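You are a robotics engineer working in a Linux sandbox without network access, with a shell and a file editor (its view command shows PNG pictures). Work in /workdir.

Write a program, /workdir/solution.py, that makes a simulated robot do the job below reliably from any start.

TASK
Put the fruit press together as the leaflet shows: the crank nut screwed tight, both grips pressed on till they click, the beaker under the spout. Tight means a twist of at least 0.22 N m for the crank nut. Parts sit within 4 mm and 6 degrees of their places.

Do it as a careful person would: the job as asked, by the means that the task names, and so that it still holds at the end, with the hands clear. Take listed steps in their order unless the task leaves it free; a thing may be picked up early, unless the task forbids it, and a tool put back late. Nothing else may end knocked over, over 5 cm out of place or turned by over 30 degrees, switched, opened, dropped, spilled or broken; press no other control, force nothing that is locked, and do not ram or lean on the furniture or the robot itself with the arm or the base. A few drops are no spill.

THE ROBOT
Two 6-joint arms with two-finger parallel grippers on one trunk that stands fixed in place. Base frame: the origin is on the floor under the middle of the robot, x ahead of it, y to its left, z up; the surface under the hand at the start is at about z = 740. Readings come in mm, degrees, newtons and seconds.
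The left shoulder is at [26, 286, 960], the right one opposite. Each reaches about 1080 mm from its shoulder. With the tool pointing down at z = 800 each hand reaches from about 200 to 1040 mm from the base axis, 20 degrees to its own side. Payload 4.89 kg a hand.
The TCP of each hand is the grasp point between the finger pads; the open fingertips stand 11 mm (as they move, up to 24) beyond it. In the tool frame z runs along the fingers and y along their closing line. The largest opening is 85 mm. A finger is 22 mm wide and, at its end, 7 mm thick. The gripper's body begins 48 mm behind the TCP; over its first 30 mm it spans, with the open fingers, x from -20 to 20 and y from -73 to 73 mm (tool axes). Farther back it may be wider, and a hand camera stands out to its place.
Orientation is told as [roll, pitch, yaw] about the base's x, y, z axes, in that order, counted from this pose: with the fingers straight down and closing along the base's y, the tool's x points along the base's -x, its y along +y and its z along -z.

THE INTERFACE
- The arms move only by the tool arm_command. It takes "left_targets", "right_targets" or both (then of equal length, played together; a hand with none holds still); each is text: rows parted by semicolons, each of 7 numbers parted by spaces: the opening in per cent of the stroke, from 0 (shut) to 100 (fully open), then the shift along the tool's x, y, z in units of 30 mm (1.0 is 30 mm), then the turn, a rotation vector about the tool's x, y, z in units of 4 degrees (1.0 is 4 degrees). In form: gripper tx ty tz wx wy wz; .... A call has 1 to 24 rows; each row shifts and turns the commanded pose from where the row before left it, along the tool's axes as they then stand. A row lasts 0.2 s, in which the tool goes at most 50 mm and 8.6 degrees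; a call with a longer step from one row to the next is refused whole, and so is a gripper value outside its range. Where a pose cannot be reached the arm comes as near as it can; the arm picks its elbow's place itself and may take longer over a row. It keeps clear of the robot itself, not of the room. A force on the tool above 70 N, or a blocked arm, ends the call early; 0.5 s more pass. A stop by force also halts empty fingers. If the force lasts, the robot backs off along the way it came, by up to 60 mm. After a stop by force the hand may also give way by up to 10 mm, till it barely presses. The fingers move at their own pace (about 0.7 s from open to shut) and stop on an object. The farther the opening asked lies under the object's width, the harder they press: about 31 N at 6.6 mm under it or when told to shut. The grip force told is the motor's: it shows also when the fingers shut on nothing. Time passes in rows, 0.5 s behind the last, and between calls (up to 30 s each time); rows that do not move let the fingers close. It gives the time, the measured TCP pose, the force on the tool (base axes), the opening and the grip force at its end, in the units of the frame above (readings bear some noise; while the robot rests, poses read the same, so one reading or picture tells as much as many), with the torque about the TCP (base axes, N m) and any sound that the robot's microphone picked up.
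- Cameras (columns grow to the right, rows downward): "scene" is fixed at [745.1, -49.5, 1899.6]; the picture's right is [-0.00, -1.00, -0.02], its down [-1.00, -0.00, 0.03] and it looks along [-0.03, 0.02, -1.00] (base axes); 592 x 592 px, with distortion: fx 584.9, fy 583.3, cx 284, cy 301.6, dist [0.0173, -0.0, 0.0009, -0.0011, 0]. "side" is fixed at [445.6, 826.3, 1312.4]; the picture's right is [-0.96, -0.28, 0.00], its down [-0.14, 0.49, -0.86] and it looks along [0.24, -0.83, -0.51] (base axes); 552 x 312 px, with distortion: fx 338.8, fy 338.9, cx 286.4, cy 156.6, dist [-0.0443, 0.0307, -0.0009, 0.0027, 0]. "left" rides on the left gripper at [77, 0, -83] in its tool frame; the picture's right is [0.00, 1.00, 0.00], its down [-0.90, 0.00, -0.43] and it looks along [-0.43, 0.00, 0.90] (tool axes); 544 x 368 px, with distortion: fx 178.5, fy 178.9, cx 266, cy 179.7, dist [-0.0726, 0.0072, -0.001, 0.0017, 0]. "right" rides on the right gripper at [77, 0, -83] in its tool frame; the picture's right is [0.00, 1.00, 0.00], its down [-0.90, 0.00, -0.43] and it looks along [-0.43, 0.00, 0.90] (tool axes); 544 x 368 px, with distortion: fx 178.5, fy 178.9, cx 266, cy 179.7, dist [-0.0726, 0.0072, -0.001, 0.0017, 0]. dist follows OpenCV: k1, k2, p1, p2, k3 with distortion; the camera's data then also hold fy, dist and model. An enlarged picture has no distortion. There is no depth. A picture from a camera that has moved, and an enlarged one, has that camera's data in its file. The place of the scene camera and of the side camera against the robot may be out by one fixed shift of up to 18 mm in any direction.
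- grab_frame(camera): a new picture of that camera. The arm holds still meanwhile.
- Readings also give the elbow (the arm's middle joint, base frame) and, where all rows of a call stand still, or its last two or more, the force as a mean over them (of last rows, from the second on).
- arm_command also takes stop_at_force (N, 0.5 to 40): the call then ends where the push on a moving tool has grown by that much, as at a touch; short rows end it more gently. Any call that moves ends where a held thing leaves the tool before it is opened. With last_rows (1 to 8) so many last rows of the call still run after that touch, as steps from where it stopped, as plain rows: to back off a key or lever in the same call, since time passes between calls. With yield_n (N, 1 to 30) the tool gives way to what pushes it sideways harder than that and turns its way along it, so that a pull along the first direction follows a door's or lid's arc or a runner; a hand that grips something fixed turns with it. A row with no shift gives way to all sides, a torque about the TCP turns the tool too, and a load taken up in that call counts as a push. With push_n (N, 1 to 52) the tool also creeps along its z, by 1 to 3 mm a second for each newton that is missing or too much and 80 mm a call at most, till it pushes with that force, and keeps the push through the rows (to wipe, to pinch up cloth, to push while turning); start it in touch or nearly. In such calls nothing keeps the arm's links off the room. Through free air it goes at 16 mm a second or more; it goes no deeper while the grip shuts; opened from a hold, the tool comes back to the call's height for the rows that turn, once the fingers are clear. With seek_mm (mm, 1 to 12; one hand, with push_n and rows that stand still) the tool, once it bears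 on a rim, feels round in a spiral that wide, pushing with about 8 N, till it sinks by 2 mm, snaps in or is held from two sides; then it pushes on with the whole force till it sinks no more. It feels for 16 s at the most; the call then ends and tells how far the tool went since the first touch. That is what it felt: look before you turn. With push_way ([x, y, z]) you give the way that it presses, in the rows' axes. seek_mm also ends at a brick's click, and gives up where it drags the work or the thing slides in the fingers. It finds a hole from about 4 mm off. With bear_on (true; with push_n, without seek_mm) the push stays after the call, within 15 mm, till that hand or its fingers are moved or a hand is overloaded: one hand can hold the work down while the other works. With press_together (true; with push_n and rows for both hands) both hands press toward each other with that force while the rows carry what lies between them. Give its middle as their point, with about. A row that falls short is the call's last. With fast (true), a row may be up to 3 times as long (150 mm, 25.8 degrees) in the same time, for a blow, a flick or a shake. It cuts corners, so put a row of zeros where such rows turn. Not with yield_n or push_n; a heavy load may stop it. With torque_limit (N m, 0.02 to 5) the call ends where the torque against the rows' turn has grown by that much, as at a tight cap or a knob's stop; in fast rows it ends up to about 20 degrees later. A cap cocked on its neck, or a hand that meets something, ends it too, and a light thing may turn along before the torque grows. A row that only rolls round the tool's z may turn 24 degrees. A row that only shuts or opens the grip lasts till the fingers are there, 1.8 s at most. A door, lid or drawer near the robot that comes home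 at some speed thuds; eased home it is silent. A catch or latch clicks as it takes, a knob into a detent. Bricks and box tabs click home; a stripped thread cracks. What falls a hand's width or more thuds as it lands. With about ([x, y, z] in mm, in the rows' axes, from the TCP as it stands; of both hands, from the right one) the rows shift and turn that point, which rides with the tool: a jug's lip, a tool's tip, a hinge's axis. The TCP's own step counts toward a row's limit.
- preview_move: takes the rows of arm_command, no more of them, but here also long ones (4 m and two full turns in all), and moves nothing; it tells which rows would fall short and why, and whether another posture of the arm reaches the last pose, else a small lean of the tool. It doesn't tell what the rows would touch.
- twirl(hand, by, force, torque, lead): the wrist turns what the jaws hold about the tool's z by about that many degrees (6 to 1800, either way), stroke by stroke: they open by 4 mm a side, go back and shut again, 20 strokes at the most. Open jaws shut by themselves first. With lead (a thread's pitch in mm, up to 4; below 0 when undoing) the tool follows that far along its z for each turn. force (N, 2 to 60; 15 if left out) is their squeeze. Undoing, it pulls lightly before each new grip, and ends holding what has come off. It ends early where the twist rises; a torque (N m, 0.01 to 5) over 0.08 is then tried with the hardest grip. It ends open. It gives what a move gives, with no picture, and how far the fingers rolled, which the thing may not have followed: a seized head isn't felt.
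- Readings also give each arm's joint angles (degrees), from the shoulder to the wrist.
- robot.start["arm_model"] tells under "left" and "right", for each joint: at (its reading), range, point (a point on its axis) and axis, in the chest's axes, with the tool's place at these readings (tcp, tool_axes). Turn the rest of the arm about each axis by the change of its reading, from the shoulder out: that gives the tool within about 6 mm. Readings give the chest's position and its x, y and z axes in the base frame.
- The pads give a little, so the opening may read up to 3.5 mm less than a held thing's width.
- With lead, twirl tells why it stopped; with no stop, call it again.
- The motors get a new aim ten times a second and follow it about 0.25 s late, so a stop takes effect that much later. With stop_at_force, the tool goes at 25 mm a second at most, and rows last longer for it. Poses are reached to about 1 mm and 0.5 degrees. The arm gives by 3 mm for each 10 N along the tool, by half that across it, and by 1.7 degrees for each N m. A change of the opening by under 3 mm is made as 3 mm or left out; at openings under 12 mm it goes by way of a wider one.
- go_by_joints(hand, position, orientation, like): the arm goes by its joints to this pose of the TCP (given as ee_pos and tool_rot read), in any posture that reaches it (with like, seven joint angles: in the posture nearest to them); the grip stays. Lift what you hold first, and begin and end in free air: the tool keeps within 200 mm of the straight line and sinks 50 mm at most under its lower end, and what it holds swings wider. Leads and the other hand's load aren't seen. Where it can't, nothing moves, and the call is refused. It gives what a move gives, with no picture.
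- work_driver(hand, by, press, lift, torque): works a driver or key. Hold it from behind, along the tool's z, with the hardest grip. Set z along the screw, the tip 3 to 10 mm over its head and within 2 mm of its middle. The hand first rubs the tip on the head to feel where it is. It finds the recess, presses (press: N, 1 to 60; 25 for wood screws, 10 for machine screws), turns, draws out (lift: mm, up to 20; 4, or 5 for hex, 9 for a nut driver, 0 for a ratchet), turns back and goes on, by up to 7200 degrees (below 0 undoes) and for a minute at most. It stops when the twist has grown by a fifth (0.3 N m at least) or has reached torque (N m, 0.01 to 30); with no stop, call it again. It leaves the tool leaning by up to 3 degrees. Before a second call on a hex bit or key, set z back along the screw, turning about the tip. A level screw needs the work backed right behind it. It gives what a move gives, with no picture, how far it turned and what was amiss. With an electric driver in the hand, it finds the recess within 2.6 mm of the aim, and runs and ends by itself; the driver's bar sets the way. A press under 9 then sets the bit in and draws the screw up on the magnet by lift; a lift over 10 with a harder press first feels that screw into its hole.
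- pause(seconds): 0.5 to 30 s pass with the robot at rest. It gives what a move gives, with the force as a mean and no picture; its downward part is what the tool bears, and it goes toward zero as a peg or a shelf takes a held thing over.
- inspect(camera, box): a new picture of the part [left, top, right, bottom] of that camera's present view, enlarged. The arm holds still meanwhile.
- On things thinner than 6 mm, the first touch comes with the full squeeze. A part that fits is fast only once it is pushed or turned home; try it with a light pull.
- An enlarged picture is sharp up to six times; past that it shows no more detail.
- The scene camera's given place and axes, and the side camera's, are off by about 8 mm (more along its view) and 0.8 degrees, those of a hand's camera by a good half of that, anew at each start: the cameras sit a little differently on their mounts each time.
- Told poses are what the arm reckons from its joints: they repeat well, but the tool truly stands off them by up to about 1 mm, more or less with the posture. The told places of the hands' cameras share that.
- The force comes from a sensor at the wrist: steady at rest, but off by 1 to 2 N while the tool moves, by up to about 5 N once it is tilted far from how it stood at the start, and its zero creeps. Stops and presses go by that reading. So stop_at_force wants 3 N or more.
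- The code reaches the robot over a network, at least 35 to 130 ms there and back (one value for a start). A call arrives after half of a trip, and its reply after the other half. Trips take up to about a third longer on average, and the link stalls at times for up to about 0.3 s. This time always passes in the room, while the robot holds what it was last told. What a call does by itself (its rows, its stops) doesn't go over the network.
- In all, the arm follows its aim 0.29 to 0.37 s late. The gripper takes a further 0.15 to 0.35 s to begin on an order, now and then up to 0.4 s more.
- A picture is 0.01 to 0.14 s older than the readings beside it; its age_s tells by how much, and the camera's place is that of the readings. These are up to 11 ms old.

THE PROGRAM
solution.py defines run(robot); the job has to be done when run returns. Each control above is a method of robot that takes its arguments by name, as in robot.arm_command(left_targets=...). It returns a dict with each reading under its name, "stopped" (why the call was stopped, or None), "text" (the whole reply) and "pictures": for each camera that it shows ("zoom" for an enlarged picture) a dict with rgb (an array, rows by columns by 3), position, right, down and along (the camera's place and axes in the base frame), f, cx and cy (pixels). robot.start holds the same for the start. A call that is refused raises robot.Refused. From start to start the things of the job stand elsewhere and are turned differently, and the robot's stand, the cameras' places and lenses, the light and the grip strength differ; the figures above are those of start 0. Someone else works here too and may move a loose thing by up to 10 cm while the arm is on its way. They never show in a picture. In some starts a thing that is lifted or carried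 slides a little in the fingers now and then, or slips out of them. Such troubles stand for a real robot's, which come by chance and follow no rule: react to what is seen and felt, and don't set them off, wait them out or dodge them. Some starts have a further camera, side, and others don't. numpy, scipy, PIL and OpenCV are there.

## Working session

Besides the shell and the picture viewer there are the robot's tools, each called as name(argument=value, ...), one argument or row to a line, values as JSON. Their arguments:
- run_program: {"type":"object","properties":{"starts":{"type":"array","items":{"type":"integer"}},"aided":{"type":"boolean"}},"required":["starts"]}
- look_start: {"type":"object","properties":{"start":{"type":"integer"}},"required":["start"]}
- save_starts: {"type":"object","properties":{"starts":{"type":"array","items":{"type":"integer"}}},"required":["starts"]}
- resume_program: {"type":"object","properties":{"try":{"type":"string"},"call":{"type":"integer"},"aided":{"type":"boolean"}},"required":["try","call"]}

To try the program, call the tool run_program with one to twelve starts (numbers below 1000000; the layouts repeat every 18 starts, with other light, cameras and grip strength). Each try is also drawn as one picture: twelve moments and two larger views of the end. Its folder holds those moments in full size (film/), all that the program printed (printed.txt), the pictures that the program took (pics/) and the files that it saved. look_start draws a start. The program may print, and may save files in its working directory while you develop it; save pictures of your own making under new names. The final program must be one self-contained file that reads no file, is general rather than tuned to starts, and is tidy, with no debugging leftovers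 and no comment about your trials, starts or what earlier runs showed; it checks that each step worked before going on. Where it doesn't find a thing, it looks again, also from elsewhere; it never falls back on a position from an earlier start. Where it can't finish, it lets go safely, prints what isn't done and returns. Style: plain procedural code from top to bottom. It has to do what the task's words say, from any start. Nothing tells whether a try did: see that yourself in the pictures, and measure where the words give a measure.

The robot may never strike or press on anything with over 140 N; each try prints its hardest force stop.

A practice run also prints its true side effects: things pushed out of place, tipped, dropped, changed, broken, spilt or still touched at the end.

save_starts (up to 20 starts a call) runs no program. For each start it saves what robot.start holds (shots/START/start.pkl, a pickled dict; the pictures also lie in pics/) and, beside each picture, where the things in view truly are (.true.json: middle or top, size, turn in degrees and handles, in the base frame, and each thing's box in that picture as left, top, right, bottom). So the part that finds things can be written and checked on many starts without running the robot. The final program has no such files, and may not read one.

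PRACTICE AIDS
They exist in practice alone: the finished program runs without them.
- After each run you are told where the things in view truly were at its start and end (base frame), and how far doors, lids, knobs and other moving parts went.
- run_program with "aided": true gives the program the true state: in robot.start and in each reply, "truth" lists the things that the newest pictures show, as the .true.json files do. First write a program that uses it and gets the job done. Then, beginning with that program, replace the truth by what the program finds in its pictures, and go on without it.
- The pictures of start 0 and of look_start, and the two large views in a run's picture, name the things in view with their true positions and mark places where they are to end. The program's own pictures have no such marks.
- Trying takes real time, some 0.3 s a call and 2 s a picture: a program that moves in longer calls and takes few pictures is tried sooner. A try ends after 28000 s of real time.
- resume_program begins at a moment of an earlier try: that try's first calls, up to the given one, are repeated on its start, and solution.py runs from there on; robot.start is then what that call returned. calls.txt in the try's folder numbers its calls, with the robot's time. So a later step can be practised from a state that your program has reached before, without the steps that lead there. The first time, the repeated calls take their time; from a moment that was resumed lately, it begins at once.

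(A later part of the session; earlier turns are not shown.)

run_program(
  starts=[63,64,65,66,67,68,69,70,72],
  aided=true,
)

```text
start 63: the program ran to its end; ended at 1651 s after 815 calls; force stops 0; side effects: none; picture: runs/022_start63/film.png
truly, at the start (base frame, mm): drain disc middle [495.0, -170.0, 762.0], turned -90.0 degrees; pressing plate middle [583.0, -329.0, 764.0], turned -94.0 degrees; packing block middle [375.0, -160.0, 770.0], turned -90.0 degrees; packing block middle [356.0, -264.0, 770.0], turned -52.0 degrees; thrust washer middle [375.0, -340.0, 757.0], turned -90.0 degrees; oak stave middle [212.0, 433.0, 751.0], turned 180.0 degrees; oak stave middle [348.0, 345.0, 806.0], turned -76.0 degrees; oak stave middle [350.0, 158.0, 769.0], turned 165.0 degrees; oak stave middle [245.0, 122.0, 765.0], turned -71.0 degrees; oak stave middle [387.0, -107.0, 757.0], turned 88.0 degrees; oak stave middle [519.0, 537.0, 745.0], turned -23.0 degrees; oak stave middle [326.0, 358.0, 807.0], turned -90.0 degrees; oak stave middle [227.0, 269.0, 764.0], turned 100.0 degrees; oak stave middle [399.0, 144.0, 797.0], turned 38.0 degrees; oak stave middle [260.0, 77.0, 757.0], turned 168.0 degrees; iron hoop middle [475.0, 360.0, 761.0], turned -90.0 degrees
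truly, at the end (base frame, mm): drain disc middle [450.0, 30.0, 828.0], turned -39.0 degrees; pressing plate middle [450.0, 31.0, 851.0], turned -53.0 degrees; packing block middle [450.0, 30.0, 882.0], turned -23.0 degrees; packing block middle [450.0, 31.0, 918.0], turned 27.0 degrees; thrust washer middle [450.0, 30.0, 941.0], turned 5.0 degrees; oak stave middle [384.0, 30.0, 873.0], turned -90.0 degrees; oak stave middle [502.0, -8.0, 873.0], turned -126.0 degrees; oak stave middle [469.0, -31.0, 873.0], turned -162.0 degrees; oak stave middle [429.0, -32.0, 873.0], turned -18.0 degrees; oak stave middle [397.0, -8.0, 873.0], turned 126.0 degrees; oak stave middle [397.0, 69.0, 873.0], turned -126.0 degrees; oak stave middle [502.0, 68.0, 873.0], turned 126.0 degrees; oak stave middle [469.0, 89.0, 873.0], turned 162.0 degrees; oak stave middle [515.0, 29.0, 873.0], turned -90.0 degrees; oak stave middle [430.0, 92.0, 873.0], turned -162.0 degrees; iron hoop middle [449.0, 30.0, 921.0], turned -58.0 degrees

start 64: the program ran to its end; ended at 1712 s after 914 calls; force stops 0; side effects: none; picture: runs/022_start64/film.png
truly, at the start (base frame, mm): drain disc middle [645.0, -153.0, 762.0], turned 117.0 degrees; pressing plate middle [638.0, -297.0, 765.0], turned -2.0 degrees; packing block middle [458.0, -87.0, 770.0], turned -106.0 degrees; packing block middle [475.0, -200.0, 770.0], turned -90.0 degrees; thrust washer middle [475.0, -290.0, 757.0], turned -90.0 degrees; oak stave middle [389.0, 520.0, 752.0], turned 90.0 degrees; oak stave middle [361.0, 147.0, 757.0], turned -49.0 degrees; oak stave middle [331.0, 252.0, 765.0], turned 57.0 degrees; oak stave middle [536.0, 202.0, 757.0], turned -89.0 degrees; oak stave middle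 [356.0, -63.0, 757.0], turned -120.0 degrees; oak stave middle [464.0, 450.0, 807.0], turned -121.0 degrees; oak stave middle [429.0, 246.0, 772.0], turned -103.0 degrees; oak stave middle [511.0, 263.0, 807.0], turned 45.0 degrees; oak stave middle [565.0, 279.0, 757.0], turned -32.0 degrees; oak stave middle [489.0, 297.0, 757.0], turned 141.0 degrees; iron hoop middle [575.0, 410.0, 761.0], turned -90.0 degrees
truly, at the end (base frame, mm): drain disc middle [551.0, 80.0, 828.0], turned 96.0 degrees; pressing plate middle [550.0, 79.0, 851.0], turned 65.0 degrees; packing block middle [550.0, 80.0, 918.0], turned -147.0 degrees; packing block middle [550.0, 80.0, 882.0], turned -18.0 degrees; thrust washer middle [549.0, 80.0, 941.0], turned -105.0 degrees; oak stave middle [498.0, 118.0, 873.0], turned 54.0 degrees; oak stave middle [486.0, 80.0, 873.0], turned 90.0 degrees; oak stave middle [571.0, 141.0, 873.0], turned 162.0 degrees; oak stave middle [497.0, 42.0, 873.0], turned -54.0 degrees; oak stave middle [570.0, 17.0, 873.0], turned -162.0 degrees; oak stave middle [615.0, 79.0, 873.0], turned 90.0 degrees; oak stave middle [530.0, 18.0, 873.0], turned 162.0 degrees; oak stave middle [602.0, 42.0, 873.0], turned 54.0 degrees; oak stave middle [603.0, 118.0, 873.0], turned -54.0 degrees; oak stave middle [530.0, 142.0, 873.0], turned 18.0 degrees; iron hoop middle [550.0, 79.0, 921.0], turned -71.0 degrees

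start 65: the program ran to its end; ended at 1572 s after 801 calls; force stops 0; side effects: none; picture: runs/022_start65/film.png
truly, at the start (base frame, mm): drain disc middle [571.0, -123.0, 762.0], turned 98.0 degrees; pressing plate middle [580.0, -297.0, 765.0], turned -70.0 degrees; packing block middle [403.0, -117.0, 770.0], turned 161.0 degrees; packing block middle [438.0, -238.0, 770.0], turned 113.0 degrees; thrust washer middle [317.0, -311.0, 757.0], turned 142.0 degrees; oak stave middle [351.0, 486.0, 757.0], turned 179.0 degrees; oak stave middle [365.0, 381.0, 768.0], turned -90.0 degrees; oak stave middle [308.0, 346.0, 807.0], turned -90.0 degrees; oak stave middle [356.0, 265.0, 771.0], turned -165.0 degrees; oak stave middle [283.0, 158.0, 757.0], turned 65.0 degrees; oak stave middle [367.0, 428.0, 773.0], turned -90.0 degrees; oak stave middle [322.0, 312.0, 773.0], turned -29.0 degrees; oak stave middle [349.0, 214.0, 757.0], turned -160.0 degrees; oak stave middle [461.0, 253.0, 757.0], turned -57.0 degrees; oak stave middle [407.0, -48.0, 757.0], turned 107.0 degrees; iron hoop middle [525.0, 410.0, 761.0], turned -90.0 degrees
truly, at the end (base frame, mm): drain disc middle [500.0, 81.0, 828.0], turned 124.0 degrees; pressing plate middle [500.0, 81.0, 851.0], turned 16.0 degrees; packing block middle [501.0, 80.0, 918.0], turned 110.0 degrees; packing block middle [501.0, 80.0, 882.0], turned -172.0 degrees; thrust washer middle [500.0, 81.0, 941.0], turned -113.0 degrees; oak stave middle [448.0, 119.0, 873.0], turned -126.0 degrees; oak stave middle [519.0, 19.0, 873.0], turned 18.0 degrees; oak stave middle [565.0, 79.0, 873.0], turned 90.0 degrees; oak stave middle [520.0, 141.0, 873.0], turned -18.0 degrees; oak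 stave middle [480.0, 141.0, 873.0], turned 18.0 degrees; oak stave middle [553.0, 42.0, 873.0], turned -126.0 degrees; oak stave middle [552.0, 118.0, 873.0], turned -54.0 degrees; oak stave middle [435.0, 80.0, 873.0], turned 90.0 degrees; oak stave middle [480.0, 18.0, 873.0], turned 162.0 degrees; oak stave middle [448.0, 42.0, 873.0], turned -54.0 degrees; iron hoop middle [500.0, 80.0, 921.0], turned -116.0 degrees

start 66: the program ran to its end; ended at 1596 s after 816 calls; force stops 0; side effects: none; picture: runs/022_start66/film.png
truly, at the start (base frame, mm): drain disc middle [595.0, -170.0, 762.0], turned -90.0 degrees; pressing plate middle [654.0, -329.0, 765.0], turned -10.0 degrees; packing block middle [497.0, -195.0, 770.0], turned 17.0 degrees; packing block middle [529.0, -276.0, 770.0], turned -179.0 degrees; thrust washer middle [517.0, -390.0, 757.0], turned 66.0 degrees; oak stave middle [397.0, 368.0, 757.0], turned -5.0 degrees; oak stave middle [509.0, 228.0, 757.0], turned -78.0 degrees; oak stave middle [540.0, 197.0, 807.0], turned 73.0 degrees; oak stave middle [574.0, 222.0, 774.0], turned 162.0 degrees; oak stave middle [373.0, -144.0, 757.0], turned -72.0 degrees; oak stave middle [408.0, 451.0, 807.0], turned 68.0 degrees; oak stave middle [454.0, 116.0, 761.0], turned 171.0 degrees; oak stave middle [570.0, 149.0, 757.0], turned 88.0 degrees; oak stave middle [394.0, 283.0, 807.0], turned 22.0 degrees; oak stave middle [350.0, -73.0, 757.0], turned 8.0 degrees; iron hoop middle [575.0, 360.0, 761.0], turned -90.0 degrees
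truly, at the end (base frame, mm): drain disc middle [551.0, 30.0, 828.0], turned -96.0 degrees; pressing plate middle [550.0, 30.0, 851.0], turned 69.0 degrees; packing block middle [551.0, 30.0, 882.0], turned 74.0 degrees; packing block middle [551.0, 30.0, 918.0], turned -88.0 degrees; thrust washer middle [551.0, 30.0, 941.0], turned 132.0 degrees; oak stave middle [486.0, 31.0, 873.0], turned 90.0 degrees; oak stave middle [529.0, -32.0, 873.0], turned -18.0 degrees; oak stave middle [602.0, -8.0, 873.0], turned 54.0 degrees; oak stave middle [531.0, 91.0, 873.0], turned 18.0 degrees; oak stave middle [570.0, -31.0, 873.0], turned -162.0 degrees; oak stave middle [603.0, 69.0, 873.0], turned -54.0 degrees; oak stave middle [497.0, -8.0, 873.0], turned -55.0 degrees; oak stave middle [498.0, 68.0, 873.0], turned -126.0 degrees; oak stave middle [616.0, 29.0, 873.0], turned -90.0 degrees; oak stave middle [570.0, 92.0, 873.0], turned 161.0 degrees; iron hoop middle [551.0, 30.0, 921.0], turned -147.0 degrees

start 67: the program ran to its end; ended at 1476 s after 768 calls; force stops 0; side effects: none; picture: runs/022_start67/film.png
truly, at the start (base frame, mm): drain disc middle [814.0, -116.0, 762.0], turned -121.0 degrees; pressing plate middle [745.0, -270.0, 765.0], turned -90.0 degrees; packing block middle [596.0, -68.0, 770.0], turned 7.0 degrees; packing block middle [596.0, -213.0, 770.0], turned -52.0 degrees; thrust washer middle [625.0, -290.0, 757.0], turned -90.0 degrees; oak stave middle [549.0, 463.0, 757.0], turned 175.0 degrees; oak stave middle [550.0, 384.0, 807.0], turned -151.0 degrees; oak stave middle [534.0, 183.0, 764.0], turned 166.0 degrees; oak stave middle [504.0, 284.0, 807.0], turned -90.0 degrees; oak stave middle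 [749.0, 276.0, 757.0], turned 122.0 degrees; oak stave middle [477.0, 348.0, 757.0], turned 174.0 degrees; oak stave middle [770.0, 219.0, 757.0], turned 122.0 degrees; oak stave middle [530.0, 289.0, 804.0], turned -93.0 degrees; oak stave middle [509.0, 110.0, 757.0], turned 163.0 degrees; oak stave middle [484.0, -44.0, 757.0], turned 129.0 degrees; iron hoop middle [707.0, 405.0, 761.0], turned 88.0 degrees
truly, at the end (base frame, mm): drain disc middle [700.0, 80.0, 828.0], turned -156.0 degrees; pressing plate middle [700.0, 80.0, 851.0], turned -10.0 degrees; packing block middle [701.0, 80.0, 918.0], turned 73.0 degrees; packing block middle [701.0, 79.0, 882.0], turned 7.0 degrees; thrust washer middle [700.0, 80.0, 941.0], turned 9.0 degrees; oak stave middle [647.0, 118.0, 873.0], turned -126.0 degrees; oak stave middle [753.0, 117.0, 873.0], turned 126.0 degrees; oak stave middle [720.0, 18.0, 873.0], turned 18.0 degrees; oak stave middle [752.0, 41.0, 873.0], turned -126.0 degrees; oak stave middle [720.0, 141.0, 873.0], turned -17.0 degrees; oak stave middle [635.0, 80.0, 873.0], turned 90.0 degrees; oak stave middle [679.0, 18.0, 873.0], turned -18.0 degrees; oak stave middle [765.0, 79.0, 873.0], turned -90.0 degrees; oak stave middle [681.0, 141.0, 873.0], turned -162.0 degrees; oak stave middle [648.0, 42.0, 873.0], turned -54.0 degrees; iron hoop middle [700.0, 80.0, 921.0], turned 76.0 degrees

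start 68: the program ran to its end; ended at 1762 s after 862 calls; force stops 0; side effects: none; picture: runs/022_start68/film.png
truly, at the start (base frame, mm): drain disc middle [543.0, -189.0, 762.0], turned 27.0 degrees; pressing plate middle [479.0, -340.0, 765.0], turned 100.0 degrees; packing block middle [340.0, -179.0, 770.0], turned 68.0 degrees; packing block middle [343.0, -250.0, 770.0], turned -89.0 degrees; thrust washer middle [329.0, -331.0, 757.0], turned 179.0 degrees; oak stave middle [369.0, 369.0, 757.0], turned -16.0 degrees; oak stave middle [413.0, 174.0, 757.0], turned 123.0 degrees; oak stave middle [231.0, -25.0, 757.0], turned 140.0 degrees; oak stave middle [232.0, 77.0, 757.0], turned 58.0 degrees; oak stave middle [410.0, -94.0, 757.0], turned -106.0 degrees; oak stave middle [292.0, 435.0, 757.0], turned -7.0 degrees; oak stave middle [286.0, 314.0, 807.0], turned 55.0 degrees; oak stave middle [551.0, 223.0, 757.0], turned 7.0 degrees; oak stave middle [236.0, 119.0, 757.0], turned -117.0 degrees; oak stave middle [439.0, 236.0, 757.0], turned 109.0 degrees; iron hoop middle [475.0, 360.0, 761.0], turned -90.0 degrees
truly, at the end (base frame, mm): drain disc middle [449.0, 30.0, 828.0], turned 9.0 degrees; pressing plate middle [450.0, 31.0, 851.0], turned -173.0 degrees; packing block middle [450.0, 30.0, 882.0], turned 135.0 degrees; packing block middle [450.0, 31.0, 918.0], turned -1.0 degrees; thrust washer middle [449.0, 30.0, 941.0], turned -105.0 degrees; oak stave middle [385.0, 30.0, 873.0], turned 90.0 degrees; oak stave middle [470.0, 91.0, 873.0], turned 162.0 degrees; oak stave middle [502.0, -9.0, 873.0], turned -126.0 degrees; oak stave middle [397.0, -8.0, 873.0], turned 126.0 degrees; oak stave middle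 [430.0, 92.0, 873.0], turned 18.0 degrees; oak stave middle [470.0, -31.0, 873.0], turned 18.0 degrees; oak stave middle [515.0, 29.0, 873.0], turned -90.0 degrees; oak stave middle [430.0, -32.0, 873.0], turned -18.0 degrees; oak stave middle [397.0, 69.0, 873.0], turned -126.0 degrees; oak stave middle [502.0, 68.0, 873.0], turned 126.0 degrees; iron hoop middle [450.0, 31.0, 921.0], turned -178.0 degrees

start 69: the program ran to its end; ended at 1833 s after 955 calls; force stops 0; side effects: none; picture: runs/022_start69/film.png
truly, at the start (base frame, mm): drain disc middle [495.0, -120.0, 762.0], turned -90.0 degrees; pressing plate middle [544.0, -273.0, 765.0], turned 30.0 degrees; packing block middle [379.0, -65.0, 770.0], turned -114.0 degrees; packing block middle [354.0, -179.0, 770.0], turned 159.0 degrees; thrust washer middle [325.0, -325.0, 757.0], turned 82.0 degrees; oak stave middle [280.0, 405.0, 770.0], turned -23.0 degrees; oak stave middle [317.0, 306.0, 772.0], turned 37.0 degrees; oak stave middle [367.0, 376.0, 807.0], turned -160.0 degrees; oak stave middle [237.0, 172.0, 757.0], turned 78.0 degrees; oak stave middle [439.0, 244.0, 757.0], turned -121.0 degrees; oak stave middle [238.0, 520.0, 755.0], turned -31.0 degrees; oak stave middle [332.0, 408.0, 807.0], turned -90.0 degrees; oak stave middle [459.0, 300.0, 757.0], turned 74.0 degrees; oak stave middle [369.0, 251.0, 757.0], turned 12.0 degrees; oak stave middle [316.0, 245.0, 807.0], turned 53.0 degrees; iron hoop middle [475.0, 410.0, 761.0], turned -90.0 degrees
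truly, at the end (base frame, mm): drain disc middle [451.0, 80.0, 828.0], turned -98.0 degrees; pressing plate middle [451.0, 80.0, 851.0], turned 114.0 degrees; packing block middle [450.0, 80.0, 918.0], turned -80.0 degrees; packing block middle [451.0, 81.0, 882.0], turned -142.0 degrees; thrust washer middle [451.0, 79.0, 941.0], turned 142.0 degrees; oak stave middle [469.0, 19.0, 873.0], turned -162.0 degrees; oak stave middle [471.0, 141.0, 873.0], turned 163.0 degrees; oak stave middle [515.0, 80.0, 873.0], turned 90.0 degrees; oak stave middle [431.0, 142.0, 873.0], turned 18.0 degrees; oak stave middle [430.0, 17.0, 873.0], turned 162.0 degrees; oak stave middle [398.0, 118.0, 873.0], turned 54.0 degrees; oak stave middle [503.0, 118.0, 873.0], turned 126.0 degrees; oak stave middle [398.0, 42.0, 873.0], turned -54.0 degrees; oak stave middle [385.0, 80.0, 873.0], turned -90.0 degrees; oak stave middle [503.0, 42.0, 873.0], turned 54.0 degrees; iron hoop middle [450.0, 81.0, 922.0], turned -117.0 degrees

start 70: the program ran to its end; ended at 1440 s after 765 calls; force stops 0; side effects: none; picture: runs/022_start70/film.png
truly, at the start (base frame, mm): drain disc middle [521.0, -84.0, 762.0], turned 94.0 degrees; pressing plate middle [569.0, -286.0, 765.0], turned -170.0 degrees; packing block middle [395.0, -130.0, 770.0], turned 52.0 degrees; packing block middle [412.0, -213.0, 770.0], turned 127.0 degrees; thrust washer middle [432.0, -340.0, 757.0], turned 19.0 degrees; oak stave middle [409.0, 452.0, 807.0], turned 10.0 degrees; oak stave middle [328.0, 310.0, 807.0], turned 172.0 degrees; oak stave middle [409.0, 407.0, 807.0], turned 60.0 degrees; oak stave middle [478.0, 236.0, 807.0], turned 57.0 degrees; oak stave middle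 [291.0, 132.0, 757.0], turned 168.0 degrees; oak stave middle [312.0, 521.0, 752.0], turned -89.0 degrees; oak stave middle [550.0, 198.0, 757.0], turned -99.0 degrees; oak stave middle [470.0, 298.0, 757.0], turned -119.0 degrees; oak stave middle [574.0, 278.0, 765.0], turned -169.0 degrees; oak stave middle [428.0, 212.0, 757.0], turned -39.0 degrees; iron hoop middle [525.0, 410.0, 761.0], turned -90.0 degrees
truly, at the end (base frame, mm): drain disc middle [501.0, 80.0, 828.0], turned 77.0 degrees; pressing plate middle [501.0, 80.0, 851.0], turned -92.0 degrees; packing block middle [500.0, 81.0, 918.0], turned 95.0 degrees; packing block middle [500.0, 80.0, 882.0], turned -160.0 degrees; thrust washer middle [501.0, 79.0, 941.0], turned 87.0 degrees; oak stave middle [521.0, 19.0, 873.0], turned 18.0 degrees; oak stave middle [552.0, 42.0, 873.0], turned -126.0 degrees; oak stave middle [565.0, 79.0, 873.0], turned -90.0 degrees; oak stave middle [552.0, 118.0, 873.0], turned -54.0 degrees; oak stave middle [520.0, 141.0, 873.0], turned 163.0 degrees; oak stave middle [435.0, 81.0, 873.0], turned -90.0 degrees; oak stave middle [447.0, 118.0, 873.0], turned 54.0 degrees; oak stave middle [480.0, 19.0, 873.0], turned 162.0 degrees; oak stave middle [447.0, 42.0, 873.0], turned -54.0 degrees; oak stave middle [481.0, 142.0, 873.0], turned 19.0 degrees; iron hoop middle [500.0, 80.0, 921.0], turned -86.0 degrees

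start 72: the program ran to its end; ended at 1662 s after 819 calls; force stops 0; side effects: none; picture: runs/022_start72/film.png
truly, at the start (base frame, mm): drain disc middle [845.0, -220.0, 762.0], turned -90.0 degrees; pressing plate middle [845.0, -370.0, 765.0], turned -90.0 degrees; packing block middle [695.0, -167.0, 770.0], turned -46.0 degrees; packing block middle [725.0, -300.0, 770.0], turned -90.0 degrees; thrust washer middle [635.0, -356.0, 757.0], turned -130.0 degrees; oak stave middle [633.0, 356.0, 807.0], turned -125.0 degrees; oak stave middle [664.0, 37.0, 763.0], turned 162.0 degrees; oak stave middle [648.0, 247.0, 757.0], turned -8.0 degrees; oak stave middle [735.0, 133.0, 757.0], turned 169.0 degrees; oak stave middle [793.0, 99.0, 767.0], turned 173.0 degrees; oak stave middle [710.0, 376.0, 757.0], turned 4.0 degrees; oak stave middle [682.0, 308.0, 807.0], turned -90.0 degrees; oak stave middle [632.0, 308.0, 807.0], turned -111.0 degrees; oak stave middle [891.0, 125.0, 757.0], turned -178.0 degrees; oak stave middle [870.0, 106.0, 766.0], turned -174.0 degrees; iron hoop middle [796.0, 266.0, 761.0], turned -83.0 degrees
truly, at the end (base frame, mm): drain disc middle [800.0, -21.0, 828.0], turned -114.0 degrees; pressing plate middle [800.0, -21.0, 851.0], turned -11.0 degrees; packing block middle [801.0, -20.0, 882.0], turned -28.0 degrees; packing block middle [800.0, -20.0, 918.0], turned -22.0 degrees; thrust washer middle [799.0, -21.0, 941.0], turned -107.0 degrees; oak stave middle [865.0, -20.0, 873.0], turned -90.0 degrees; oak stave middle [780.0, 42.0, 873.0], turned -162.0 degrees; oak stave middle [735.0, -20.0, 873.0], turned -90.0 degrees; oak stave middle [820.0, 41.0, 873.0], turned 162.0 degrees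; oak stave middle [780.0, -82.0, 873.0], turned 162.0 degrees; oak stave middle [748.0, -58.0, 873.0], turned -54.0 degrees; oak stave middle [852.0, 18.0, 873.0], turned -54.0 degrees; oak stave middle [852.0, -59.0, 873.0], turned 54.0 degrees; oak stave middle [748.0, 19.0, 873.0], turned 54.0 degrees; oak stave middle [820.0, -81.0, 873.0], turned -162.0 degrees; iron hoop middle [800.0, -20.0, 921.0], turned -143.0 degrees
```

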